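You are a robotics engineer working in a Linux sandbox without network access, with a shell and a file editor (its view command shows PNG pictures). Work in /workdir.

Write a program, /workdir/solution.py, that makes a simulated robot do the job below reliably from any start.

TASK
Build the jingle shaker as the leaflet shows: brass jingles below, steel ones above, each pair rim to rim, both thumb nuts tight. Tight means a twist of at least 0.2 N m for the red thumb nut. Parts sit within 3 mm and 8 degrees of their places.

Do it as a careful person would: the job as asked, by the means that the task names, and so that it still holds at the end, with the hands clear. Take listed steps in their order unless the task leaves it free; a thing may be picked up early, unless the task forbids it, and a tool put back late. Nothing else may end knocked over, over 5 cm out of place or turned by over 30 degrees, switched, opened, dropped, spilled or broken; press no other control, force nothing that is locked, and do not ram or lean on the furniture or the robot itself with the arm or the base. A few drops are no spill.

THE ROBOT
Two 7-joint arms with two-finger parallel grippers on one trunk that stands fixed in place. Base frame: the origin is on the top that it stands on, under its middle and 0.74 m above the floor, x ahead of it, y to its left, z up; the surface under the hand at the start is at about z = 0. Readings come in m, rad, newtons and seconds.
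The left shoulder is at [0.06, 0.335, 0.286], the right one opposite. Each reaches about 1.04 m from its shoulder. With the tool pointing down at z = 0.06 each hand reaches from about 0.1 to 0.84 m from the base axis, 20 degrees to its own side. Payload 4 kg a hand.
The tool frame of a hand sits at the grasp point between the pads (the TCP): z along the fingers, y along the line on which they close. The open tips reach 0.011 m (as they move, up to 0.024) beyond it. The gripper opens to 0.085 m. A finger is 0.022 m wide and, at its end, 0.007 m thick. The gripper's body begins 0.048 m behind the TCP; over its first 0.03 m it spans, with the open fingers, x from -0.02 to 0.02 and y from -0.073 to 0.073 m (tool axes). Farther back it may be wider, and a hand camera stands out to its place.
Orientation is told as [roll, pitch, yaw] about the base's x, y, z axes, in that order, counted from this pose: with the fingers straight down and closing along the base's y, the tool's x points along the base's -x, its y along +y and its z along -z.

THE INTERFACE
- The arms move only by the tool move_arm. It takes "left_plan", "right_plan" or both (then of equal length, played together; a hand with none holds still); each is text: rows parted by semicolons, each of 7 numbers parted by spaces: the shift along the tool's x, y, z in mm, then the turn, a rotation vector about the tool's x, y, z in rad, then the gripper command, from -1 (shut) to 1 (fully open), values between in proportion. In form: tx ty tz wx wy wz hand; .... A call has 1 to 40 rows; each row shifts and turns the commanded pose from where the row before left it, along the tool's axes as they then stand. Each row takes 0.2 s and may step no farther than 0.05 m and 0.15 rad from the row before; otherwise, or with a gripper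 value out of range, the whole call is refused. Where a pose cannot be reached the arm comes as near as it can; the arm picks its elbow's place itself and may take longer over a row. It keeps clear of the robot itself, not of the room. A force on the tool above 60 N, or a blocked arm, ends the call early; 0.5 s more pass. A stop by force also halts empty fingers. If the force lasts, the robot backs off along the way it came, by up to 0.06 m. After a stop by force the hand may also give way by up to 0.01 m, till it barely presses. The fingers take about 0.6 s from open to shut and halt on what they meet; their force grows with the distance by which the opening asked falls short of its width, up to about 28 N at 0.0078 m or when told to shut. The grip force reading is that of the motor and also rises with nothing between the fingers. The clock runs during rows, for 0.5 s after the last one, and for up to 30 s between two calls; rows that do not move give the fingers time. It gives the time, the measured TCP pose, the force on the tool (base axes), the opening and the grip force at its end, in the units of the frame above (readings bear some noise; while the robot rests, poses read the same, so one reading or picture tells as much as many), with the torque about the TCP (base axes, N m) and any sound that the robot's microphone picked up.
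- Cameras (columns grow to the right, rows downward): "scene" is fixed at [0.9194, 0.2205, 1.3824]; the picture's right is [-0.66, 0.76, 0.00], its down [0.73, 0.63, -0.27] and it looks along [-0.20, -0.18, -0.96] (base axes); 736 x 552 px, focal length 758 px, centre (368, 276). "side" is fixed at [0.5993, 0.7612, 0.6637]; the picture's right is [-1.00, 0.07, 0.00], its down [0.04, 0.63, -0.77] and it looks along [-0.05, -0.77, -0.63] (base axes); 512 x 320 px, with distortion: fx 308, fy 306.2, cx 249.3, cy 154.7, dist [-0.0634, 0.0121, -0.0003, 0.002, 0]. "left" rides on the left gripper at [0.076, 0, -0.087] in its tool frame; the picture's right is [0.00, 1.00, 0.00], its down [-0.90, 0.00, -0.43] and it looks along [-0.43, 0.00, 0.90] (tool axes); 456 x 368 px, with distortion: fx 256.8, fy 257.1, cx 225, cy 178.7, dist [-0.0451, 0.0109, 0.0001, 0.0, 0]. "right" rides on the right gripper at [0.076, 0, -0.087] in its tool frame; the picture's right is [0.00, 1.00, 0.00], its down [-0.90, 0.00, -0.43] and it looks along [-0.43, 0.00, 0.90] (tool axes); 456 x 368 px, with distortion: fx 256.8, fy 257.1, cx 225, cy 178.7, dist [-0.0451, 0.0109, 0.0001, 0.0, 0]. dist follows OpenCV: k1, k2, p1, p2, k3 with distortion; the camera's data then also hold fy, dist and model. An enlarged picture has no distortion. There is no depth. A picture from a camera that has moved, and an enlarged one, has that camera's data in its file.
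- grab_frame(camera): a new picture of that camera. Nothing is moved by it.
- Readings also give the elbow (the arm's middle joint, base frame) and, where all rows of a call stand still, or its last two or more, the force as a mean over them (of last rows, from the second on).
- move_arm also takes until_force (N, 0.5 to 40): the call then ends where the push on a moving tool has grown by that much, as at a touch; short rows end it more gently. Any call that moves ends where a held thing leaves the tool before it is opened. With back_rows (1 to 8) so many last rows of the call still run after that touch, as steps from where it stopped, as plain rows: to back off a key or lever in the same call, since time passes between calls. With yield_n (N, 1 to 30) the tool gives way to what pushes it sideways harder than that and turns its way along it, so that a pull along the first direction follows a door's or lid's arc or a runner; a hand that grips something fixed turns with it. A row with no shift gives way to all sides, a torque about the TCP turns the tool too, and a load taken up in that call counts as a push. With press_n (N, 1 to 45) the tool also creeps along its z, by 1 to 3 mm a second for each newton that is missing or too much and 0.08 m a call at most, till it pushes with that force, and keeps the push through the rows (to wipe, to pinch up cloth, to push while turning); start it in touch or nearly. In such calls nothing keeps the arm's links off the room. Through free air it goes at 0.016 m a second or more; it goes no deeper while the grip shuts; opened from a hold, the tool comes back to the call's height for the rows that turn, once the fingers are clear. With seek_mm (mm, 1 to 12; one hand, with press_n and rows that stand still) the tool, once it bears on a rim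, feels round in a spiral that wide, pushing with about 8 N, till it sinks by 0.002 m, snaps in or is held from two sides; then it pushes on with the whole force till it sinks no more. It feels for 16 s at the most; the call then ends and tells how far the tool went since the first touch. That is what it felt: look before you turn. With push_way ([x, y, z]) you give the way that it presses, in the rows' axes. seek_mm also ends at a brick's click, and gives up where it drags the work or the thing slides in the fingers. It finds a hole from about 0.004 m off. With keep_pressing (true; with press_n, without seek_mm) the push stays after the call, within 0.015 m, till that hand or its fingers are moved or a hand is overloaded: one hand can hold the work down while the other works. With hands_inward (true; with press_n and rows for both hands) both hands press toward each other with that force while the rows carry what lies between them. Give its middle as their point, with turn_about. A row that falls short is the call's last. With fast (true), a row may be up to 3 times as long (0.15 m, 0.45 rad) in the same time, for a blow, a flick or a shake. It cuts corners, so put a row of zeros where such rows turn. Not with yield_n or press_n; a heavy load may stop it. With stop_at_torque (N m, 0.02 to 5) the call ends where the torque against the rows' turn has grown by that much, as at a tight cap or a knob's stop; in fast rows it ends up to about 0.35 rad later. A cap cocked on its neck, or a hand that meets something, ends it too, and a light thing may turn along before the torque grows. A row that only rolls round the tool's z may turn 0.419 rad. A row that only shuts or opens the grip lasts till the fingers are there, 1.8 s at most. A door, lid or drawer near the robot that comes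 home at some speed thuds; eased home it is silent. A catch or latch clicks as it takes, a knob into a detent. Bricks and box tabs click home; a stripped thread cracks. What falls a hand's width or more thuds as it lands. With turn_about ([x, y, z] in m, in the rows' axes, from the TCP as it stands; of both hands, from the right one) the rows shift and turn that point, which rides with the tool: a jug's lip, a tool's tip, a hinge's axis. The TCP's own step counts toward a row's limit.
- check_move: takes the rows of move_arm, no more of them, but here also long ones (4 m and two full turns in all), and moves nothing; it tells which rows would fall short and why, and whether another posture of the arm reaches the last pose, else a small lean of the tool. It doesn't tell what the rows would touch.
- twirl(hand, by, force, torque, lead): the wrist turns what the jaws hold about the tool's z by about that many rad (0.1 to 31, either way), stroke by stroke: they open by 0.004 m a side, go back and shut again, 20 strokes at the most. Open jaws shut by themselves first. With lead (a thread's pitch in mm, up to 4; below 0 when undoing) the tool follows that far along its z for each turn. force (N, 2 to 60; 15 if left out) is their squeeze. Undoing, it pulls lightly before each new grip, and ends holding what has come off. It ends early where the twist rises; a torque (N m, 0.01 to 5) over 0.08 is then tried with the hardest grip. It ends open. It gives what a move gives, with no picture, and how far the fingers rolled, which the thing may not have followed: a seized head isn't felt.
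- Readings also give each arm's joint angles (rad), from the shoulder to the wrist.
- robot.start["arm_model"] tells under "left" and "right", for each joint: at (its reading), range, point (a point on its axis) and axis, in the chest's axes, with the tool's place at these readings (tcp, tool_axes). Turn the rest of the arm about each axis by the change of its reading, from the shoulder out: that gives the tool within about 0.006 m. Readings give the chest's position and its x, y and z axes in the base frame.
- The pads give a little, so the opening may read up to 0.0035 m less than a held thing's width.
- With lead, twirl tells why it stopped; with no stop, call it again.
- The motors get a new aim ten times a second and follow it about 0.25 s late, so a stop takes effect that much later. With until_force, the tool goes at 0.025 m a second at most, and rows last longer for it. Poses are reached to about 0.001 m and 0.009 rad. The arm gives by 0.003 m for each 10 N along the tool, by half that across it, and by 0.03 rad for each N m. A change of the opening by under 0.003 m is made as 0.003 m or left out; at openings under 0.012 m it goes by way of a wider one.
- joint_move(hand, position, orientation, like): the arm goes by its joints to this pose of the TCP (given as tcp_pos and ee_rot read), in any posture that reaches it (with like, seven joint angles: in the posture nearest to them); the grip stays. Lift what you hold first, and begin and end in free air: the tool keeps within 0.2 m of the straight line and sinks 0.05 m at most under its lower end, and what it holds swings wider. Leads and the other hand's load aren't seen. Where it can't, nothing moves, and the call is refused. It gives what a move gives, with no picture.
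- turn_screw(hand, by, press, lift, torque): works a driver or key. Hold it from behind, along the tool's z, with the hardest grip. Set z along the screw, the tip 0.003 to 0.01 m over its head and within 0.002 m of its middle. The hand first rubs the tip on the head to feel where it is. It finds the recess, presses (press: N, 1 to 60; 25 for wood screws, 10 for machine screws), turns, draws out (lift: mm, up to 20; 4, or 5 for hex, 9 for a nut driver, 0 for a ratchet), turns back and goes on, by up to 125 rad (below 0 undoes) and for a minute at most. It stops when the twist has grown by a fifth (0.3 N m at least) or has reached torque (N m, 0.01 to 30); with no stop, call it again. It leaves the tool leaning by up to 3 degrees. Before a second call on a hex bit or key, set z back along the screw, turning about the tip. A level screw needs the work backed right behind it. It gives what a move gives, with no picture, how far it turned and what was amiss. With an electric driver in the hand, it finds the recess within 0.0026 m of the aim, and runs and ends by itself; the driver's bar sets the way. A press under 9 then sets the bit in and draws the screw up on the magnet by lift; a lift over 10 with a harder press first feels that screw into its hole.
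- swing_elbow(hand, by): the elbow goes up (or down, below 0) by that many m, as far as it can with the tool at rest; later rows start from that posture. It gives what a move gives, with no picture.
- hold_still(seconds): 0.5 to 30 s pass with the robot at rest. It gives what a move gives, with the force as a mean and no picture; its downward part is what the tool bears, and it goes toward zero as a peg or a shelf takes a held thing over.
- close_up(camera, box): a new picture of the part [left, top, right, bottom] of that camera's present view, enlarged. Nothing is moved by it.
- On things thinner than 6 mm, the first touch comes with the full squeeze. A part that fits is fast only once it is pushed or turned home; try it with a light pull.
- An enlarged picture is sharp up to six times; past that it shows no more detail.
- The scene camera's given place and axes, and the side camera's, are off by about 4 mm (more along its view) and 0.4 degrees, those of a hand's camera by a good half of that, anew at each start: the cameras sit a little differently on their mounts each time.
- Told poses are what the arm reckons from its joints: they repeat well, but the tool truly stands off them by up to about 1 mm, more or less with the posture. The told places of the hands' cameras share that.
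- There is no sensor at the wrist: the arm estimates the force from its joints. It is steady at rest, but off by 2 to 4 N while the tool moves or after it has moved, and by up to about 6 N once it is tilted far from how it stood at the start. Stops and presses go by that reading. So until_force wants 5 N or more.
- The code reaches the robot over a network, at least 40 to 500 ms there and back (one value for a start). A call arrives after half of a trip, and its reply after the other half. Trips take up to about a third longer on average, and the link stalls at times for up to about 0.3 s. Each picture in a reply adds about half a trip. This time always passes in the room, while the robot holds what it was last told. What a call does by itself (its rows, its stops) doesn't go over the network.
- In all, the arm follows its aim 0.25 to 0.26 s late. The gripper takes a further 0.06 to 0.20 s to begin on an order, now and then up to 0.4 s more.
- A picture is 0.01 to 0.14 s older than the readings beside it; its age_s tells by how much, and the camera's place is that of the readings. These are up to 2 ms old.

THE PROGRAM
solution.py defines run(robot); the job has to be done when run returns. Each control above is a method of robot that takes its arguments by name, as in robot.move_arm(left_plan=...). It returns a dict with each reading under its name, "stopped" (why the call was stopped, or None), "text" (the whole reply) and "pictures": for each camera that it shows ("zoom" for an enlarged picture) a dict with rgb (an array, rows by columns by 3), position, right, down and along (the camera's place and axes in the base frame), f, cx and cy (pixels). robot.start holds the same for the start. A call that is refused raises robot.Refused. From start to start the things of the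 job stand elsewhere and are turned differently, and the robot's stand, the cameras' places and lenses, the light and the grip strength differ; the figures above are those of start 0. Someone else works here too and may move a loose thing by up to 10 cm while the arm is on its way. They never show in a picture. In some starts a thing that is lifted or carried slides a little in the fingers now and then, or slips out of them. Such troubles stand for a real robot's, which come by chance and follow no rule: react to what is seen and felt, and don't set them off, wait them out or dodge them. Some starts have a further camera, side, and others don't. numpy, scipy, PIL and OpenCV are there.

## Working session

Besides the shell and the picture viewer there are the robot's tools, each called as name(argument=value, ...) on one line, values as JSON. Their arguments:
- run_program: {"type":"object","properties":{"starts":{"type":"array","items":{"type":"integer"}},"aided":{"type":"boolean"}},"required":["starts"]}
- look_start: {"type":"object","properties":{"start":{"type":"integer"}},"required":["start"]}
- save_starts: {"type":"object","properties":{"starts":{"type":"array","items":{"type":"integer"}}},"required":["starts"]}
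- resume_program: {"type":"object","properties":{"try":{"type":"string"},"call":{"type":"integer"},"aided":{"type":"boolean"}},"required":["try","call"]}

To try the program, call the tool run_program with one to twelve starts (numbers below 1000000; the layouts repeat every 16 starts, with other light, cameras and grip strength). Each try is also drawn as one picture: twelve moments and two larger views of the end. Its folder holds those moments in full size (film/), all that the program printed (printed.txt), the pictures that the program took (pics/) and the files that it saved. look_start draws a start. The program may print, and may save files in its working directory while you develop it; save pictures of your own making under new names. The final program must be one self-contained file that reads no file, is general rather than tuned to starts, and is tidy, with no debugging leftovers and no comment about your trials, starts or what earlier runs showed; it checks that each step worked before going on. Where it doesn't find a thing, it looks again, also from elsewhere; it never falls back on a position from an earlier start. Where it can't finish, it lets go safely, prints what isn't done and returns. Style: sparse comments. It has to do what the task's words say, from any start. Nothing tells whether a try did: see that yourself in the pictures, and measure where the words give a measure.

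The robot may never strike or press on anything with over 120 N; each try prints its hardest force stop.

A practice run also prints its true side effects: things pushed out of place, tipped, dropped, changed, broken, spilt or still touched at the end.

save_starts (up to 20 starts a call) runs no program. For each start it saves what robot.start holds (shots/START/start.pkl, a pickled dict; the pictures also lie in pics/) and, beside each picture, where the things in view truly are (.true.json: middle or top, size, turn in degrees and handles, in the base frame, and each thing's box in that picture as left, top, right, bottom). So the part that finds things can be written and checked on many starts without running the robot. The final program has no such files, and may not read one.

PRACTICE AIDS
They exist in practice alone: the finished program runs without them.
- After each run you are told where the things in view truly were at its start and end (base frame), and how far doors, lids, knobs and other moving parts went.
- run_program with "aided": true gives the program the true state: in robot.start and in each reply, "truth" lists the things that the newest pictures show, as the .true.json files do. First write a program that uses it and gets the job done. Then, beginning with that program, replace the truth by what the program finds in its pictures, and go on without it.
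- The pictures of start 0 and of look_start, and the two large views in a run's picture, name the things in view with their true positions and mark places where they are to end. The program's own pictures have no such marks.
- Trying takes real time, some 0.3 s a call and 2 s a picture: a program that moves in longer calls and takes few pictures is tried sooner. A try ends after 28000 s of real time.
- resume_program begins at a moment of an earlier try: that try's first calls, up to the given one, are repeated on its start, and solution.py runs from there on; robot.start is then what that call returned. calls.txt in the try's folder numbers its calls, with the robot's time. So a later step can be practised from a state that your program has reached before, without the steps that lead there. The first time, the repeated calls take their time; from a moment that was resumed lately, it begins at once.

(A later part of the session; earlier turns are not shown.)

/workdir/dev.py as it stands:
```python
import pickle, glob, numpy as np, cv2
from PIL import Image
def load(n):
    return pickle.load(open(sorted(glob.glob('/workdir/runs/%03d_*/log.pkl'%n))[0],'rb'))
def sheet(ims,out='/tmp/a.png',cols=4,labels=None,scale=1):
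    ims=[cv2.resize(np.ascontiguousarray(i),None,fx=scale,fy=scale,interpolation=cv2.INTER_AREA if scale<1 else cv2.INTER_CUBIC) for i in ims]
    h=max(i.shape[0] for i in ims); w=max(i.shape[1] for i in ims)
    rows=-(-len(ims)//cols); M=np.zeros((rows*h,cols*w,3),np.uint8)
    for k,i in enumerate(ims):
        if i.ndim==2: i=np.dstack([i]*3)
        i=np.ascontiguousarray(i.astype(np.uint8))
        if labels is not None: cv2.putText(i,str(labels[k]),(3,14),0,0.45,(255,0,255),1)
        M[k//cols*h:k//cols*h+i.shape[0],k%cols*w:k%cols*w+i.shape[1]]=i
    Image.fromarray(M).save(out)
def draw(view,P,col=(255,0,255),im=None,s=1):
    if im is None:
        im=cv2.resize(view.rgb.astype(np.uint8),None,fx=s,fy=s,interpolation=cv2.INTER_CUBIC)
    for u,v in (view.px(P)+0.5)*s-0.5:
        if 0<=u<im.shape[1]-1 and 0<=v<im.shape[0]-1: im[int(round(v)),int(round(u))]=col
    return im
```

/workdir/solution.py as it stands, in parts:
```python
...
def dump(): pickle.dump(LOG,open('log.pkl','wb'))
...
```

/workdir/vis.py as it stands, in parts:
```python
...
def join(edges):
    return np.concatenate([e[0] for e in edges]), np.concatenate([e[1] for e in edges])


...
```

View /tmp/a.png

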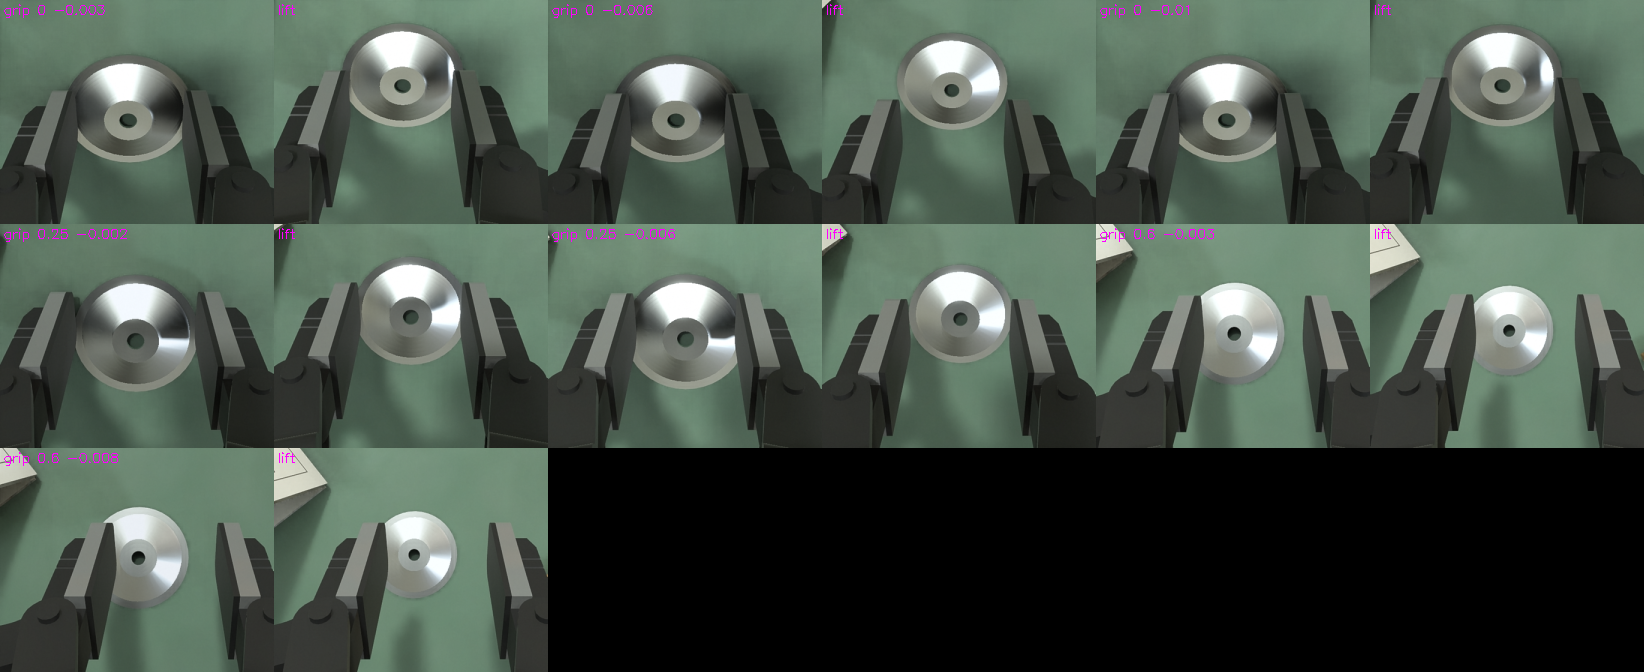

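```bash
cd /workdir && ls runs/011_start0/film; grep -o "p \[[^]]*\].*q \[[^]]*\].*leant[^']*" runs/011_start0/printed.txt | cut -c1-260 | head -3
```

```text
00_0s.png
01_6s.png
02_17s.png
03_23s.png
04_37s.png
05_43s.png
06_55s.png
07_61s.png
08_74s.png
09_80s.png
10_91s.png
11_96s.png
p [ 0.3652 -0.2027  0.0609] err [ 6.3  0.2 33.3] [-19  -7  14] F [-0.8  1.5  0.6] T [-0.32, -0.12, -0.18] w 0.0479 0.1 q [-0.8   0.91 -1.01  2.53 -0.71 -0.27  1.99] stopped in row 1 (right hand): the arm was blocked (upper arm on something outside); the comman
p [ 0.3674 -0.2048  0.0593] err [ 8.5 -1.9 35.7] [-30 -17  17] F [-0.1  1.7 -0.5] T [-0.25, -0.02, -0.18] w 0.0479 0.2 q [-0.8   0.91 -1.    2.53 -0.7  -0.29  1.98] stopped in row 4 (right hand): the arm was blocked; the commanded pose is now the measured one 
p [ 0.3686 -0.2064  0.058 ] err [ 9.7 -3.5 37.4] [-37 -25  17] F [-1.1  1.1  1. ] T [-0.34, -0.12, -0.21] w 0.0479 0.0 q [-0.8   0.92 -1.    2.53 -0.69 -0.3   1.98] stopped in row 5 (right hand): the arm was blocked; the commanded pose is now the measured one 
```

View /workdir/runs/011_start0/film.png

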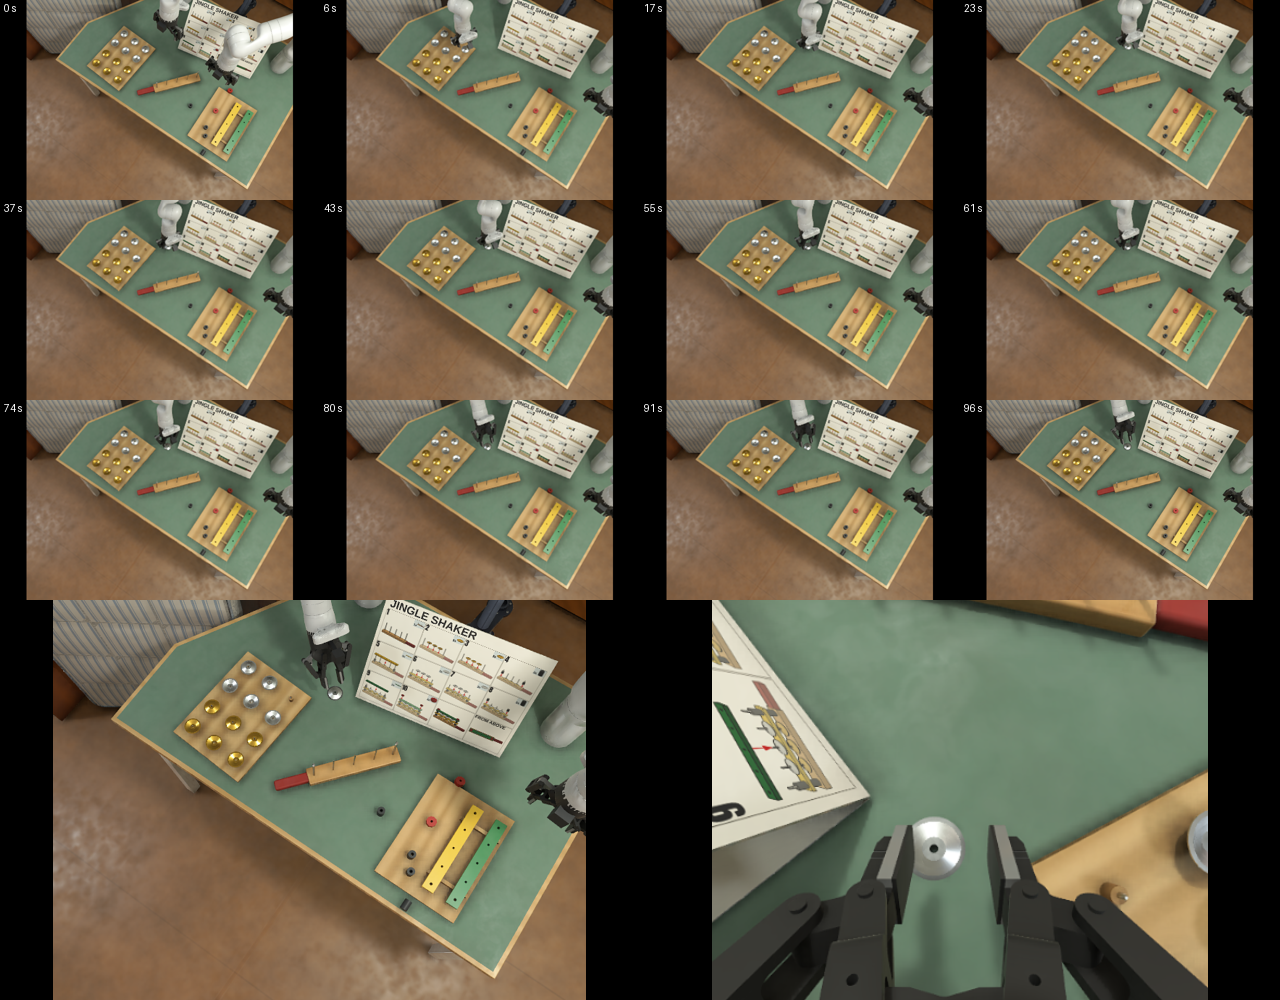

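```bash
mkdir -p /workdir/src && cd /workdir/src && cat > a_base.py <<'EOF'
"""Builds the jingle shaker: finds each part by camera, threads it on its post and tightens the nuts."""

from dataclasses import dataclass

import cv2
import numpy as np
from scipy import ndimage
from scipy.spatial.transform import Rotation

EYE3 = np.eye(3)
X, Y, UP = EYE3
FLAT = np.array([1.0, 1.0, 0.0])
DOWN = np.diag([-1.0, 1.0, -1.0])


class Setback(Exception):
    """A step did not work and may be tried again."""


def unit(v):
    v = np.asarray(v, float)
    return v / (np.linalg.norm(v, axis=-1, keepdims=True) + 1e-12)


def size(v):
    return float(np.linalg.norm(v))


def turn(v):
    return Rotation.from_rotvec(v).as_matrix()


def rotvec(R):
    return Rotation.from_matrix(R).as_rotvec()


def swing(a, b):
    """The shortest rotation vector that takes direction a to b."""
    axis = np.cross(a, b)
    return unit(axis) * np.arctan2(size(axis), a @ b)


def heading(a):
    return np.array([np.cos(a), np.sin(a), 0.0])


def bearing(v):
    return float(np.arctan2(v[1], v[0]))


def wrap(a):
    return (a + np.pi) % (2 * np.pi) - np.pi


def tool(yaw, pitch=0.0):
    """A hand's axes; a positive pitch raises its camera."""
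    return turn(UP * yaw) @ turn(Y * pitch) @ DOWN


def yaw_and_lean(R):
    lean = swing(-UP, R[:, 2])
    return bearing(-turn(-lean) @ R[:, 0]), lean


def tip_reach(width):
    """How far the fingertips stand beyond the TCP."""
    return float(np.sqrt(0.0572 ** 2 - (width / 2 - 0.0053) ** 2) - 0.033)
EOF
cat > d_arm.py <<'EOF'
class Arm:
    WRIST = 0.3095

    def __init__(self, robot, name):
        self.robot, self.name = robot, name
        self.side = 1.0 if name == "left" else -1.0
        self.shoulder = np.array([0.06, 0.335 * self.side, 0.286])
        self.mount = np.zeros(6)
        self.read(robot.start)
        self.opening = self.width
        self.rebase()

    def read(self, reply):
        self.p = np.array(reply[self.name + "_tcp_pos"], float)
        self.R = Rotation.from_euler("xyz", reply[self.name + "_ee_rot"]).as_matrix() @ DOWN
        self.force = np.array(reply[self.name + "_contact_force"], float)
        self.torque = np.array(reply[self.name + "_wrist_torque"], float)
        self.joints = np.array(reply[self.name + "_joint angles"], float)
        self.elbow = np.array(reply[self.name + "_elbow"], float)
        self.width = float(reply[self.name + "_width"])
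        self.squeeze = float(reply[self.name + "_grip_force"])
        self.stopped = reply.get("stopped")

    def rebase(self):
        """The robot's commanded pose is never told, so it is tracked here from the last known one."""
        self.aim_p, self.aim_R, self.samples = self.p.copy(), self.R.copy(), 1

    def roll(self, p, R):
        """The hand's yaw away from the middle of the last joint's range."""
        return wrap(yaw_and_lean(R)[0] - bearing(p - self.WRIST * R[:, 2] - self.shoulder) - np.pi)

    def path(self, start, end, step, angle=0.14):
        """Poses from start to end, rolling the way that keeps the last joint off its ends."""
        (p0, R0), (p1, R1) = start, end
        (yaw0, lean0), (yaw1, lean1) = yaw_and_lean(R0), yaw_and_lean(R1)
        roll0, joint = self.roll(p0, R0), -self.side * self.joints[6]
        if size(p0 - self.aim_p) < 1e-9 and abs(roll0) > 2.0:
            roll0 = joint + wrap(roll0 - joint)
        sweep = wrap(yaw1 - yaw0)
        if size(p1 - p0) > 0.02 or abs(sweep) > 0.3:
            sweep += 2 * np.pi * round((self.roll(p1, R1) - roll0 - sweep) / (2 * np.pi))
        n = int(max(1, np.ceil(size(p1 - p0) / step), np.ceil((abs(sweep) + size(lean1 - lean0)) / angle)))
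        return [(p0 + t * (p1 - p0), turn(lean0 + t * (lean1 - lean0)) @ tool(yaw0 + t * sweep))
                for t in np.arange(1, n + 1) / n]

    def rows(self, poses):
        p0, R0, out = self.aim_p, self.aim_R, []
        grip = np.clip(self.opening / 0.0425 - 1, -1, 1)
        for p, R in poses:
            out.append("%.3f %.3f %.3f %.6f %.6f %.6f %.4f" % (*(1000 * R0.T @ (p - p0)), *rotvec(R0.T @ R), grip))
            p0, R0 = p, R
        return {self.name + "_plan": ";".join(out)}

    def can_reach(self, *stops):
        poses = [(self.aim_p, self.aim_R)]
        for stop in stops:
            poses += self.path(poses[-1], stop, 0.15, 0.6)
        try:
            return "every row is in reach" in self.robot.check_move(**self.rows(poses[1:]))["text"]
        except self.robot.Refused:
            return False

    def play(self, poses, touch=False, **options):
        """Runs the poses as rows; without `touch`, anything that stops the arm is a setback."""
        for k in range(0, len(poses), 40):
            reply = self.robot.move_arm(**self.rows(poses[k:k + 40]), **options)
            self.read(reply)
            self.aim_p, self.aim_R = poses[k:k + 40][-1]
            miss, twist = self.p - self.aim_p, rotvec(self.R @ self.aim_R.T)
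            astray = size(miss) > (0.015 if touch else 0.006) or size(twist) > 0.05
            LOG.move(self, reply, miss, twist)  # dev
            if self.stopped or astray or "commanded pose" in reply["text"]:
                self.rebase()
                if touch and self.stopped:
                    return
                raise Setback(self.stopped or "the %s arm did not get where it was sent" % self.name)
            if not touch:
                self.samples += 1
                self.aim_p = self.aim_p + max(0.25, 1 / self.samples) * miss
                self.aim_R = turn(max(0.15, 1 / self.samples) * twist) @ self.aim_R

    def go(self, p, R=None, step=0.04, rest=0, **options):
        end = np.array(p, float), self.aim_R if R is None else R
        self.play(self.path((self.aim_p, self.aim_R), end, step) + [end] * rest, **options)

    def settle(self, p, R, step=0.02, within=0.0004, angle=0.02):
        for _ in range(5):
            self.go(p, R, step, rest=1)
            if size((self.p - p) * [1, 1, 0.4]) < within and size(rotvec(self.R @ R.T)) < angle:
                return

    def jaws(self, opening):
        self.opening = opening
        self.play([(self.aim_p, self.aim_R)] * 3, touch=True)
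EOF
cat > ../build.py <<'EOF'
import sys,glob,re
args=sys.argv[1:]
final='--final' in args
extra=[a for a in args if not a.startswith('--')]
files=sorted(glob.glob('/workdir/src/[a-y]_*.py'))
text='\n\n\n'.join(open(f).read().strip('\n') for f in files)+'\n'
if final:
    text=''.join(l for l in text.splitlines(True) if not l.rstrip().endswith('# dev'))
else:
    text+='\n\n'+open('/workdir/src/z_log.py').read()
    for e in extra: text+='\n\n'+open(e).read()
open('/workdir/solution.py','w').write(text)
compile(text,'solution.py','exec')
print(len(text.splitlines()),'lines')
EOF
cat > z_log.py <<'EOF'
import pickle, time as _time
np.set_printoptions(suppress=True, linewidth=220, precision=4)
class _Log:
    def __init__(s): s.n=0; s.f=None; s.calls=0; s.t=0
    def move(s,a,reply,miss,twist):
        s.t=reply['t']
        extra={k:v for k,v in reply.items() if not(k.startswith(('left','right','chest','stopped','stops so')) or k in('t','text','truth','pictures'))}
        print('   ',a.name[0],reply['t'],a.p,'e',np.round(miss*1000,1),np.round(twist*1000).astype(int),'F',a.force,'Tz',a.torque[2],'w',a.width,a.squeeze,'q',np.round(a.joints,1),'ey %.2f'%a.elbow[1],(a.stopped or '')[:90],extra or '')
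    def say(s,*a): print(*[np.round(x,4) if isinstance(x,(float,np.floating,np.ndarray)) else x for x in a])
    def pic(s,**d):
        if s.f is None: s.f=open('log.pkl','wb')
        pickle.dump(d,s.f); s.f.flush(); print('  pic',s.n,d.get('tag','')); s.n+=1
LOG=_Log()
EOF
cd /workdir; cat > /tmp/test.py <<'EOF'
def zoom(A,P,z,tag):
    R=A.R; pos=A.p+R@[0.076,0,-0.087]
    v=np.array(P)-pos; al=R@[-0.43,0,0.903]
    u=225+256.8*(v@R[:,1])/(v@al); w=178.7+256.8*(v@(R@[-0.903,0,-0.43]))/(v@al)
    a,b=228/z,184/z
    u=np.clip(u,a,456-a); w=np.clip(w,b,368-b)
    LOG.pic(**A.robot.close_up(camera=A.name,box=[u-a,w-b,u+a,w+b])['pictures']['zoom'],tag=tag)
def run(robot):
    L=Arm(robot,'left'); A=Arm(robot,'right')
    L.go([0.33,0.4,0.36],tool(np.pi))
    try: L.go([0.8,0.5,0.4])
    except Setback as e: print(e)
    d=robot.move_arm(left_plan='40 0 -20 0 0 0 1;40 0 -20 0 0 0 1'); print(d['text'][-500:], d.keys()); L.read(d); L.rebase()
    L.go([0.33,0.4,0.36],tool(np.pi))
    J=np.array([0.4628,-0.2748,0.0195]); T=np.array([0.5,-0.14,0]); R=tool(np.pi+0.9)
    dz=tip_reach(0.044)
    A.opening=0.056; A.go(J+UP*0.08,R); A.settle(J+UP*(dz-0.004),R); A.jaws(0)
    A.go(A.p+UP*0.03,step=0.005); A.go(T+UP*0.06); A.settle(T+UP*(dz+0.001),R); A.jaws(0.05); A.go(A.p+UP*0.02)
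    for pitch,h,ws in ((0,-0.002,[0.0435]),(0,-0.004,[0.0435]),(0,-0.003,[0.044,0.041]),(0.2,-0.002,[0.0435]),(0.2,-0.005,[0.0435]),(0.5,-0.003,[0.0435]),(0.5,-0.006,[0.042]),(-0.4,-0.004,[0.043])):
        print('try',pitch,h,ws)
        R=tool(np.pi+0.9,pitch); A.opening=0.056
        s=np.sign(-R[2,0]) if pitch else 0
        P=T-R[:,2]*tip_reach(0.045)-s*0.0105*R[:,0]
        A.go(P+UP*0.02,R,rest=1); A.jaws(0.0475); A.settle(P+UP*0.003,R)
        A.go(P+UP*h,R,step=0.002,rest=2,touch=True)
        for w in ws: A.jaws(w)
        zoom(A,T,2.5,'grip %g %g'%(pitch,h))
        A.go(P+UP*0.015,R,step=0.003,rest=1,touch=True); zoom(A,T,2.5,'lift')
        if A.squeeze>3:
            print('HELD'); A.go(P+UP*0.001,R,step=0.005,touch=True); A.jaws(0.056)
EOF
python3 build.py /tmp/test.py
cat >> dev.py <<'EOF'
def load(n):
    f=open(sorted(glob.glob('/workdir/runs/%03d_*/log.pkl'%n))[0] if isinstance(n,int) else n,'rb'); out=[]
    while True:
        try: d=pickle.load(f)
        except Exception: break
        if isinstance(d,list): return d
        out.append(d)
    return out
EOF
```

```text
210 lines
```

run_program(starts=[0])

```text
start 0: the program ran to its end; ended at 135 s after 100 calls; force stops 0; side effects: none; picture: runs/012_start0/film.png
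truly, at the start (base frame, m): shaker frame middle [0.533, -0.049, 0.051], turned -34.0 degrees; brass jingle middle [0.696, -0.418, 0.025], turned -178.0 degrees; brass jingle middle [0.693, -0.342, 0.025], turned -178.0 degrees; brass jingle middle [0.69, -0.266, 0.025], turned -178.0 degrees; brass jingle middle [0.62, -0.421, 0.021], turned -178.0 degrees; brass jingle middle [0.617, -0.345, 0.021], turned -178.0 degrees; brass jingle middle [0.614, -0.269, 0.021], turned -178.0 degrees; shaker spacer middle [0.548, 0.11, 0.013], turned 4.0 degrees; shaker spacer middle [0.622, 0.264, 0.022], turned -173.0 degrees; yellow shaker rail middle [0.506, 0.308, 0.026], turned -173.0 degrees; steel jingle middle [0.544, -0.424, 0.025], turned -178.0 degrees; steel jingle middle [0.541, -0.348, 0.025], turned -178.0 degrees; steel jingle middle [0.538, -0.272, 0.025], turned -178.0 degrees; steel jingle middle [0.468, -0.427, 0.021], turned -178.0 degrees; steel jingle middle [0.465, -0.351, 0.021], turned -178.0 degrees; steel jingle middle [0.462, -0.275, 0.021], turned -178.0 degrees
truly, at the end (base frame, m): shaker frame middle [0.533, -0.049, 0.051], turned -34.0 degrees; brass jingle middle [0.696, -0.418, 0.025], turned -178.0 degrees; brass jingle middle [0.693, -0.342, 0.025], turned -178.0 degrees; brass jingle middle [0.69, -0.266, 0.025], turned -178.0 degrees; brass jingle middle [0.62, -0.421, 0.021], turned -178.0 degrees; brass jingle middle [0.617, -0.345, 0.021], turned -178.0 degrees; brass jingle middle [0.614, -0.269, 0.021], turned -178.0 degrees; shaker spacer middle [0.548, 0.11, 0.013], turned 4.0 degrees; shaker spacer middle [0.622, 0.264, 0.022], turned -173.0 degrees; yellow shaker rail middle [0.506, 0.308, 0.026], turned -173.0 degrees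; steel jingle middle [0.544, -0.424, 0.025], turned -178.0 degrees; steel jingle middle [0.541, -0.348, 0.025], turned -178.0 degrees; steel jingle middle [0.538, -0.272, 0.025], turned -178.0 degrees; steel jingle middle [0.468, -0.427, 0.021], turned -178.0 degrees; steel jingle middle [0.465, -0.351, 0.021], turned -178.0 degrees; steel jingle middle [0.5, -0.142, 0.003], turned 179.0 degrees
7  0.7] Tz -0.07 w 0.0476 0.0 q [-0.2  0.7 -0.5  2.2  0.  -0.1  0.7] ey -0.38  
    r 110.4 [ 0.4996 -0.1411  0.0272] e [ 0.3 -0.2  0.3] [ 1 -1  3] F [-0.5 -1.5 -0.2] Tz 0.01 w 0.0476 0.0 q [-0.1  0.8 -0.5  2.2  0.  -0.1  0.7] ey -0.38  
    r 112.5 [ 0.5    -0.1413  0.0236] e [ 0.7 -0.4  5.7] [ 2 -2  4] F [-2.1 -2.6 14.3] Tz 0.06 w 0.0484 1.6 q [-0.1  0.8 -0.5  2.2  0.  -0.1  0.7] ey -0.38  
    r 114.1 [ 0.4999 -0.1412  0.0242] e [ 0.6 -0.3  6.3] [ 3 -2  1] F [-3.2 -2.8 16.5] Tz 0.01 w 0.0428 6.2 q [-0.1  0.8 -0.5  2.2  0.  -0.1  0.7] ey -0.38  
  pic 12 grip 0.5 -0.006
    r 116.6 [ 0.499  -0.1411  0.0386] e [-0.3 -0.2 -0.3] [ 2 -2 -4] F [ 1.3 -0.2 -1.1] Tz -0.15 w 0.0428 4.5 q [-0.1  0.8 -0.5  2.2  0.  -0.1  0.7] ey -0.38  
  pic 13 lift
HELD
    r 118.1 [ 0.4995 -0.1412  0.0242] e [ 0.2 -0.3 -0.7] [ 2 -2 -4] F [-0.1  0.1  1.6] Tz 0.01 w 0.0428 4.5 q [-0.1  0.8 -0.5  2.2  0.  -0.1  0.7] ey -0.38  
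    r 119.8 [ 0.4995 -0.1412  0.0242] e [ 0.2 -0.3 -0.7] [ 3  0 -3] F [-0.3  0.1  1.5] Tz 0.02 w 0.056 0.1 q [-0.1  0.8 -0.5  2.2  0.  -0.1  0.7] ey -0.38  
try -0.4 -0.004 [0.043]
    r 122.0 [ 0.4998 -0.1408  0.0431] e [ 0.6  0.2 -0.8] [-6  1 -3] F [ 2.2  0.7 -0.1] Tz -0.18 w 0.056 0.2 q [0.6 1.  0.1 1.3 0.1 1.3 0.4] ey -0.15  
    r 123.5 [ 0.4999 -0.1409  0.043 ] e [ 0.5  0.1 -0.7] [-5  1 -3] F [ 2.3  0.7 -0.3] Tz -0.18 w 0.0479 0.0 q [0.6 1.  0.1 1.3 0.1 1.3 0.4] ey -0.15  
    r 124.6 [ 0.499  -0.1413  0.026 ] e [-0.2 -0.3 -0.9] [-5  2 -4] F [ 0.8 -0.4 -0.9] Tz 0.04 w 0.0479 0.0 q [0.6 1.  0.1 1.3 0.1 1.2 0.4] ey -0.15  
    r 125.7 [ 0.4991 -0.1413  0.0264] e [-0.1 -0.3 -0.5] [-6  1 -3] F [ 0.8 -0.5 -0.9] Tz 0.03 w 0.0479 0.0 q [0.6 1.  0.1 1.3 0.1 1.2 0.4] ey -0.15  
    r 127.5 [ 0.4998 -0.1414  0.023 ] e [ 0.6 -0.4  3.1] [-4  3 -3] F [-1.3  0.3  6.8] Tz 0.15 w 0.0484 1.4 q [0.6 1.  0.1 1.3 0.1 1.2 0.4] ey -0.15  
    r 129.5 [ 0.5003 -0.1405  0.0239] e [1.1 0.5 4. ] [ 4 -3  5] F [ 1.2 -0.7  7. ] Tz 0.0 w 0.0428 7.8 q [0.6 1.  0.1 1.3 0.1 1.2 0.4] ey -0.15  
  pic 14 grip -0.4 -0.004
    r 132.0 [ 0.4995 -0.1414  0.0386] e [ 0.3 -0.4 -0.3] [ 2 -1  5] F [ 2.9  1.5 -2.5] Tz -0.15 w 0.0423 7.1 q [0.6 1.  0.1 1.3 0.1 1.2 0.4] ey -0.15  
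  pic 15 lift
HELD
    r 133.5 [ 0.4996 -0.1414  0.0249] e [ 0.4 -0.4 -0. ] [ 2 -1  5] F [ 2.  -1.2 -0.3] Tz -0.01 w 0.0423 6.8 q [0.6 1.  0.1 1.3 0.1 1.2 0.4] ey -0.15  
    r 134.9 [ 0.4996 -0.1415  0.0248] e [ 0.4 -0.5 -0.1] [ 2 -1  5] F [ 2.1 -1.1 -0.2] Tz -0.02 w 0.0568 0.0 q [0.6 1.  0.1 1.3 0.1 1.2 0.4] ey -0.15
```

```bash
cd /workdir && cat runs/012_start0/printed.txt | cut -c1-330 | head -22; grep -B1 -E 'try|pic|HELD' runs/012_start0/printed.txt | cut -c1-130 | grep -v '^--'; python3 -c "
from dev import *
L=load(12)
sheet([p['rgb'] for p in L],cols=6,labels=[p['tag'] for p in L],scale=0.6)
"
```

```text
    l 5.3 [0.3306 0.4007 0.3612] e [0.6 0.7 1.2] [0 0 2] F [0.1 0.7 1.2] Tz 0.02 w 0.0851 0.1 q [-0.4 -0.1 -0.1  1.8 -0.   1.5  0.3] ey 0.32  
    l 8.0 [0.6517 0.4666 0.3862] e [-148.3  -33.4  -13.8] [ 2  2 -1] F [-0.9  0.9  2.1] Tz -0.1 w 0.0851 0.0 q [-0.2  0.9 -0.1  0.2  0.1  2.1  0.2] ey 0.41  
the left arm did not get where it was sent
; short by 0.043 m and 0.0 rad)
right_tcp_pos: [0.436, -0.1456, 0.3144]
right_ee_rot: [0.002, 0.002, 0.002]
right_contact_force: [0.0, 0.0, -0.1]
right_wrist_torque: [0.01, 0.01, 0.0]
right_width: 0.0851
right_grip_force: 0.1
right_joint angles: [-0.024, 0.34, -0.67, 1.501, 0.211, 1.375, 2.485]
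right_elbow: [0.1959, -0.3401, 0.684]
left joints allow a turn about the tool's z of: [2.793, -3.316]
chest position: [0.0, -0.0001, 0.2859]
chest axes: [[1.0, 0.0, 0.0], [0.0, 1.0, 0.0], [0.0, 0.0, 1.0]] dict_keys(['stopped', 'text', 't', 'left_tcp_pos', 'left_ee_rot', 'left_contact_force', 'left_wrist_torque', 'left_width', 'left_grip_force', 'left_joint angles', 'left_elbow', 'left hand out of reach, approached as far as the arm can', 'right_tcp_pos', 'right_ee_ro
    l 11.9 [0.3298 0.4002 0.36  ] e [-0.2  0.2  0. ] [ 0 -2 -1] F [ 1.9  2.3 -0.7] Tz -0.04 w 0.0851 0.0 q [-0.3 -0.1 -0.   1.8 -0.   1.5  0.3] ey 0.33  
    r 16.0 [ 0.4625 -0.2756  0.0998] e [-0.3 -0.8  0.3] [-2  1 -1] F [-0.1  1.6  0.5] Tz -0.04 w 0.056 0.0 q [ 0.1  0.5 -0.1  1.9  0.1  0.7  0.7] ey -0.32  
    r 17.6 [ 0.4629 -0.2748  0.0382] e [0.1 0.  1. ] [-4  0  3] F [2.4 0.5 0.2] Tz 0.04 w 0.056 0.1 q [ 0.1  0.6 -0.1  2.   0.1  0.5  0.7] ey -0.31  
    r 18.7 [ 0.4631 -0.2748  0.0384] e [0.3 0.  1.2] [-3  0  3] F [2.4 0.3 0.3] Tz 0.04 w 0.056 0.2 q [ 0.1  0.6 -0.1  2.   0.1  0.5  0.7] ey -0.31  
    r 19.7 [ 0.4628 -0.2749  0.0371] e [ 0.  -0.1 -0.1] [-3  0  3] F [1.7 0.6 1.5] Tz 0.05 w 0.056 0.0 q [ 0.1  0.7 -0.1  2.   0.1  0.5  0.7] ey -0.31  
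    r 21.2 [ 0.4628 -0.2748  0.0372] e [0. 0. 0.] [-2  0  2] F [1.7 0.9 1.6] Tz 0.04 w 0.0437 27.2 q [ 0.1  0.6 -0.1  2.   0.1  0.5  0.7] ey -0.31  
    r 23.3 [ 0.4634 -0.2746  0.0678] e [0.6 0.2 0.6] [-2  0  2] F [ 0.2  0.3 -1.7] Tz -0.15 w 0.0437 27.6 q [ 0.1  0.6 -0.1  2.   0.1  0.6  0.7] ey -0.31  
chest position: [0.0, -0.0001, 0.2859]
chest axes: [[1.0, 0.0, 0.0], [0.0, 1.0, 0.0], [0.0, 0.0, 1.0]] dict_keys(['stopped', 'text', 't', 'left_tcp_pos', 'left_ee_rot', 
    r 28.3 [ 0.5005 -0.1408  0.0432] e [ 0.4 -0.6  0.5] [-1 -1  2] F [1.4 0.6 0.8] Tz -0.21 w 0.0504 0.0 q [ 0.4  0.7 -0.   1.7  0
try 0 -0.002 [0.0435]
    r 40.1 [ 0.5    -0.1402  0.0213] e [ 0.  -0.2  1.7] [ 4 -3 -4] F [1.2 0.9 5. ] Tz -0.03 w 0.0445 0.2 q [ 0.4  0.8 -0.   1.7  0
  pic 0 grip 0 -0.002
    r 42.4 [ 0.5005 -0.1401  0.0365] e [ 0.5 -0.1 -0.1] [ 4 -3 -4] F [ 0.   0.  -0.2] Tz -0.1 w 0.044 0.0 q [ 0.4  0.7 -0.   1.7  
  pic 1 lift
try 0 -0.004 [0.0435]
    r 53.2 [ 0.5009 -0.1401  0.0213] e [ 0.9 -0.1  3.7] [0 0 1] F [1.  0.4 6.1] Tz -0.03 w 0.0445 0.0 q [ 0.4  0.8 -0.   1.7  0.  
  pic 2 grip 0 -0.004
    r 55.7 [ 0.4999 -0.14    0.0372] e [-0.1  0.   0.6] [0 0 1] F [ 1.1  1.4 -0.3] Tz -0.28 w 0.044 0.0 q [ 0.4  0.7 -0.   1.7  0.
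  pic 3 lift
try 0 -0.003 [0.044, 0.041]
    r 64.6 [ 0.5013 -0.14    0.0224] e [1.3 0.  3.8] [-1 -2  3] F [1.1 1.6 6.7] Tz -0.14 w 0.0417 0.9 q [ 0.4  0.8 -0.   1.7  0.  
  pic 4 grip 0 -0.003
    r 66.9 [ 0.4994 -0.1398  0.0366] e [-0.6  0.2  0. ] [-4  1  1] F [0.7 1.  0.4] Tz -0.27 w 0.0412 0.0 q [ 0.4  0.7 -0.   1.7  0
  pic 5 lift
try 0.2 -0.002 [0.0435]
    r 74.0 [ 0.504  -0.1348  0.0235] e [0.3 0.5 2.3] [ 1 -1  3] F [-0.2  0.5  4.2] Tz 0.12 w 0.0428 3.2 q [ 0.2  0.7 -0.2  1.9 -0.
  pic 6 grip 0.2 -0.002
    r 76.3 [ 0.504  -0.135   0.0384] e [0.3 0.3 0.2] [ 1 -1  3] F [ 2.6 -0.2 -0.7] Tz -0.12 w 0.0428 3.5 q [ 0.2  0.7 -0.2  1.9 -0
  pic 7 lift
HELD
    r 79.2 [ 0.5039 -0.135   0.0243] e [0.2 0.3 0.1] [0 2 3] F [1.8 0.7 2.7] Tz 0.09 w 0.0563 0.0 q [ 0.2  0.7 -0.2  1.9 -0.   0.3
try 0.2 -0.005 [0.0435]
    r 90.5 [ 0.5045 -0.1356  0.0234] e [ 0.8 -0.3  5.2] [ 1 -1 -6] F [-0.2  0.9 11.5] Tz -0.06 w 0.0428 4.3 q [ 0.2  0.7 -0.2  1.9
  pic 8 grip 0.2 -0.005
    r 93.0 [ 0.504  -0.1356  0.0382] e [ 0.3 -0.3 -0. ] [ 0  2 -6] F [2.1 0.5 0.7] Tz -0.09 w 0.0428 4.0 q [ 0.2  0.7 -0.2  1.9 -0
  pic 9 lift
HELD
    r 96.0 [ 0.5046 -0.1355  0.0238] e [ 0.9 -0.2 -0.4] [ 0  2 -6] F [1.9 0.3 0.6] Tz 0.18 w 0.056 0.0 q [ 0.2  0.7 -0.2  1.9 -0. 
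try 0.5 -0.003 [0.0435]
    r 104.3 [ 0.4999 -0.141   0.0242] e [ 0.6 -0.1  3.3] [ 2 -2  3] F [-1.6 -0.8  8.3] Tz 0.08 w 0.0428 3.4 q [-0.1  0.8 -0.5  2.2
  pic 10 grip 0.5 -0.003
    r 106.6 [ 0.4993 -0.141   0.0387] e [-0.  -0.1 -0.2] [ 1 -1  3] F [ 0.8 -0.8  0.4] Tz -0.02 w 0.0445 0.1 q [-0.1  0.8 -0.5  2.
  pic 11 lift
try 0.5 -0.006 [0.042]
    r 114.1 [ 0.4999 -0.1412  0.0242] e [ 0.6 -0.3  6.3] [ 3 -2  1] F [-3.2 -2.8 16.5] Tz 0.01 w 0.0428 6.2 q [-0.1  0.8 -0.5  2.2
  pic 12 grip 0.5 -0.006
    r 116.6 [ 0.499  -0.1411  0.0386] e [-0.3 -0.2 -0.3] [ 2 -2 -4] F [ 1.3 -0.2 -1.1] Tz -0.15 w 0.0428 4.5 q [-0.1  0.8 -0.5  2.
  pic 13 lift
HELD
    r 119.8 [ 0.4995 -0.1412  0.0242] e [ 0.2 -0.3 -0.7] [ 3  0 -3] F [-0.3  0.1  1.5] Tz 0.02 w 0.056 0.1 q [-0.1  0.8 -0.5  2.2 
try -0.4 -0.004 [0.043]
    r 129.5 [ 0.5003 -0.1405  0.0239] e [1.1 0.5 4. ] [ 4 -3  5] F [ 1.2 -0.7  7. ] Tz 0.0 w 0.0428 7.8 q [0.6 1.  0.1 1.3 0.1 1.2
  pic 14 grip -0.4 -0.004
    r 132.0 [ 0.4995 -0.1414  0.0386] e [ 0.3 -0.4 -0.3] [ 2 -1  5] F [ 2.9  1.5 -2.5] Tz -0.15 w 0.0423 7.1 q [0.6 1.  0.1 1.3 0.
  pic 15 lift
HELD
```

View /tmp/a.png

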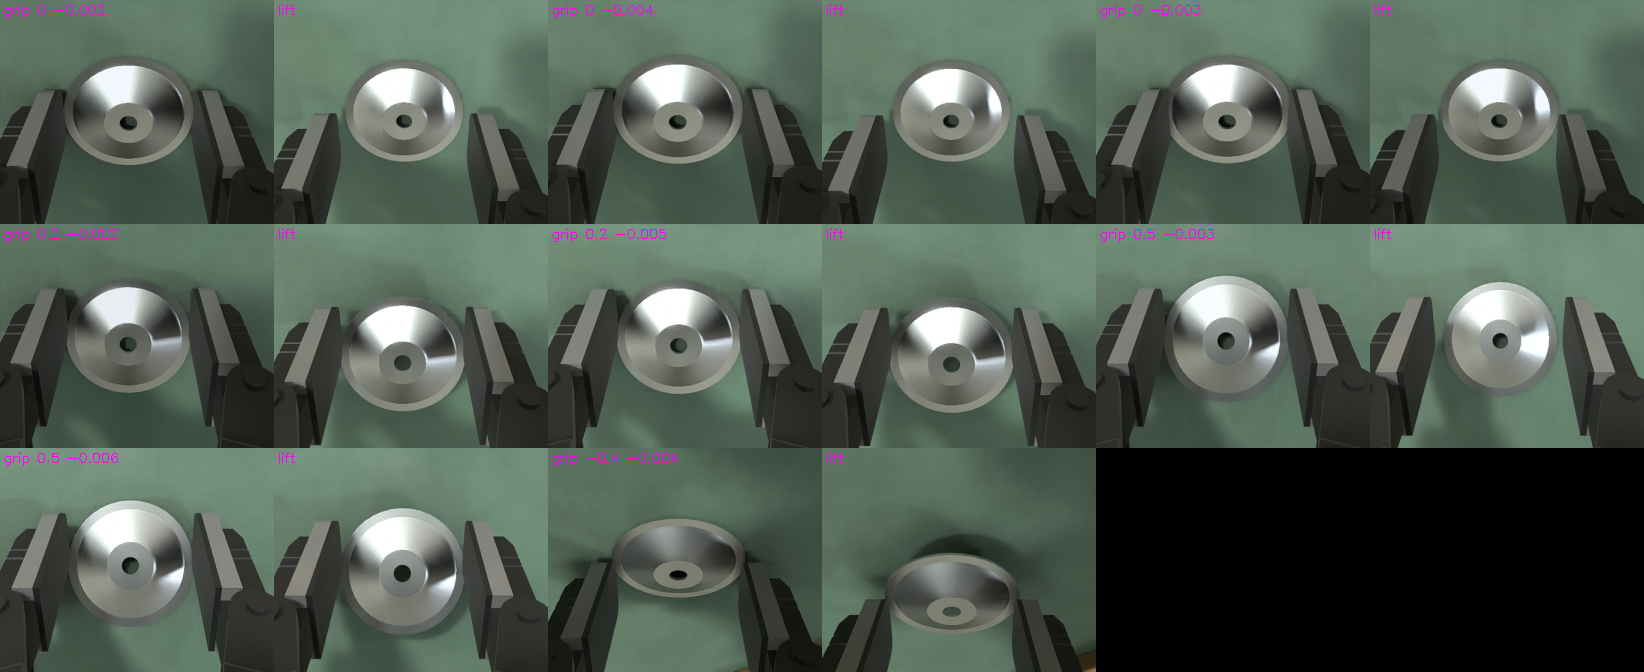

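```bash
cd /workdir && cat > c1.py <<'EOF'
from dev import *; from vis import *; import json
np.set_printoptions(suppress=True,linewidth=200,precision=2)
S=[0,1,2,3,4,5,6,7,8,9,10,11,12,13,14,15,16,18,26,28,42,1002,50010]
ims=[]
for s in S:
    d=pickle.load(open('shots/%d/start.pkl'%s,'rb')); out=[]
    for cam in ('scene','left','right'):
        rgb=cv2.GaussianBlur(d['pictures'][cam]['rgb'].astype(np.float32),(0,0),1)+4
        l=np.log(rgb); a=l[...,1]-l[...,0]; b=l[...,1]-l[...,2]
        m=(a>0.08)&(a<0.6)&(b>-0.15)&(b<0.4)&(rgb[...,1]>50)
        out.append('%s %.2f a %.2f(%.2f) b %.2f(%.2f) G %3d'%(cam,m.mean(),np.median(a[m]),a[m].std(),np.median(b[m]),b[m].std(),np.median(rgb[...,1][m])))
    print(s,*out,sep=' | ')
    ims+=[d['pictures']['left']['rgb'],d['pictures']['right']['rgb']]
sheet(ims[:40],cols=8,scale=0.52)
EOF
python3 c1.py
```

```text
0 | scene 0.25 a 0.14(0.02) b 0.21(0.02) G 142 | left 0.47 a 0.20(0.04) b 0.18(0.03) G 157 | right 0.48 a 0.21(0.02) b 0.16(0.01) G 137
1 | scene 0.27 a 0.24(0.05) b 0.07(0.04) G 123 | left 0.37 a 0.25(0.05) b 0.08(0.04) G 138 | right 0.42 a 0.25(0.03) b 0.08(0.01) G 121
2 | scene 0.36 a 0.21(0.03) b 0.13(0.03) G 144 | left 0.44 a 0.21(0.04) b 0.11(0.03) G 185 | right 0.45 a 0.17(0.02) b 0.19(0.02) G 146
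3 | scene 0.33 a 0.20(0.03) b 0.13(0.02) G 132 | left 0.46 a 0.16(0.05) b 0.14(0.03) G 155 | right 0.35 a 0.17(0.02) b 0.13(0.01) G 140
4 | scene 0.19 a 0.20(0.04) b 0.11(0.03) G 142 | left 0.48 a 0.20(0.05) b 0.10(0.04) G 180 | right 0.46 a 0.22(0.02) b 0.11(0.02) G 163
5 | scene 0.32 a 0.21(0.04) b 0.15(0.03) G 143 | left 0.49 a 0.21(0.05) b 0.12(0.03) G 186 | right 0.40 a 0.23(0.02) b 0.02(0.01) G 153
6 | scene 0.24 a 0.23(0.03) b 0.12(0.02) G 125 | left 0.38 a 0.24(0.06) b 0.10(0.04) G 170 | right 0.44 a 0.24(0.03) b 0.11(0.02) G 142
7 | scene 0.28 a 0.18(0.04) b 0.16(0.03) G 126 | left 0.47 a 0.17(0.04) b 0.16(0.03) G 131 | right 0.42 a 0.20(0.02) b 0.13(0.01) G 109
8 | scene 0.29 a 0.20(0.04) b 0.10(0.03) G 141 | left 0.49 a 0.21(0.05) b 0.09(0.04) G 140 | right 0.52 a 0.22(0.02) b 0.11(0.02) G 141
9 | scene 0.29 a 0.19(0.04) b 0.11(0.03) G 141 | left 0.37 a 0.17(0.05) b 0.11(0.04) G 185 | right 0.43 a 0.18(0.02) b 0.12(0.01) G 140
10 | scene 0.29 a 0.15(0.03) b 0.14(0.02) G 116 | left 0.28 a 0.16(0.02) b 0.16(0.01) G 126 | right 0.42 a 0.14(0.01) b 0.19(0.01) G 129
11 | scene 0.28 a 0.19(0.03) b 0.18(0.03) G 144 | left 0.47 a 0.17(0.03) b 0.14(0.03) G 138 | right 0.38 a 0.18(0.02) b 0.17(0.01) G 141
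12 | scene 0.31 a 0.28(0.07) b 0.02(0.05) G 142 | left 0.44 a 0.27(0.05) b 0.05(0.04) G 140 | right 0.40 a 0.26(0.04) b 0.04(0.03) G 135
13 | scene 0.32 a 0.24(0.05) b 0.07(0.03) G 132 | left 0.48 a 0.18(0.04) b 0.07(0.03) G 139 | right 0.40 a 0.19(0.02) b 0.11(0.01) G 130
14 | scene 0.31 a 0.16(0.03) b 0.13(0.03) G 160 | left 0.46 a 0.20(0.05) b 0.11(0.04) G 160 | right 0.51 a 0.23(0.02) b 0.09(0.02) G 155
15 | scene 0.28 a 0.19(0.03) b 0.17(0.03) G 158 | left 0.48 a 0.16(0.04) b 0.17(0.03) G 162 | right 0.45 a 0.19(0.02) b 0.17(0.02) G 161
16 | scene 0.26 a 0.20(0.03) b 0.11(0.03) G 133 | left 0.38 a 0.16(0.05) b 0.12(0.04) G 151 | right 0.47 a 0.21(0.02) b 0.10(0.01) G 142
18 | scene 0.34 a 0.23(0.04) b 0.10(0.03) G 126 | left 0.41 a 0.25(0.04) b 0.08(0.03) G 121 | right 0.41 a 0.22(0.02) b 0.09(0.01) G 100
26 | scene 0.25 a 0.22(0.03) b 0.13(0.04) G 124 | left 0.19 a 0.20(0.02) b 0.13(0.01) G 134 | right 0.24 a 0.23(0.03) b 0.10(0.03) G 181
28 | scene 0.35 a 0.25(0.04) b 0.11(0.03) G 151 | left 0.46 a 0.23(0.04) b 0.14(0.03) G 164 | right 0.45 a 0.23(0.02) b 0.11(0.02) G 137
42 | scene 0.30 a 0.21(0.04) b 0.12(0.03) G 115 | left 0.31 a 0.24(0.03) b 0.11(0.01) G 124 | right 0.43 a 0.18(0.02) b 0.11(0.01) G 122
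1002 | scene 0.31 a 0.18(0.03) b 0.14(0.02) G 134 | left 0.34 a 0.37(0.09) b 0.04(0.04) G 128 | right 0.43 a 0.17(0.02) b 0.16(0.01) G 128
50010 | scene 0.25 a 0.18(0.04) b 0.13(0.03) G 142 | left 0.27 a 0.20(0.02) b 0.14(0.01) G 142 | right 0.44 a 0.23(0.02) b 0.11(0.02) G 127
```

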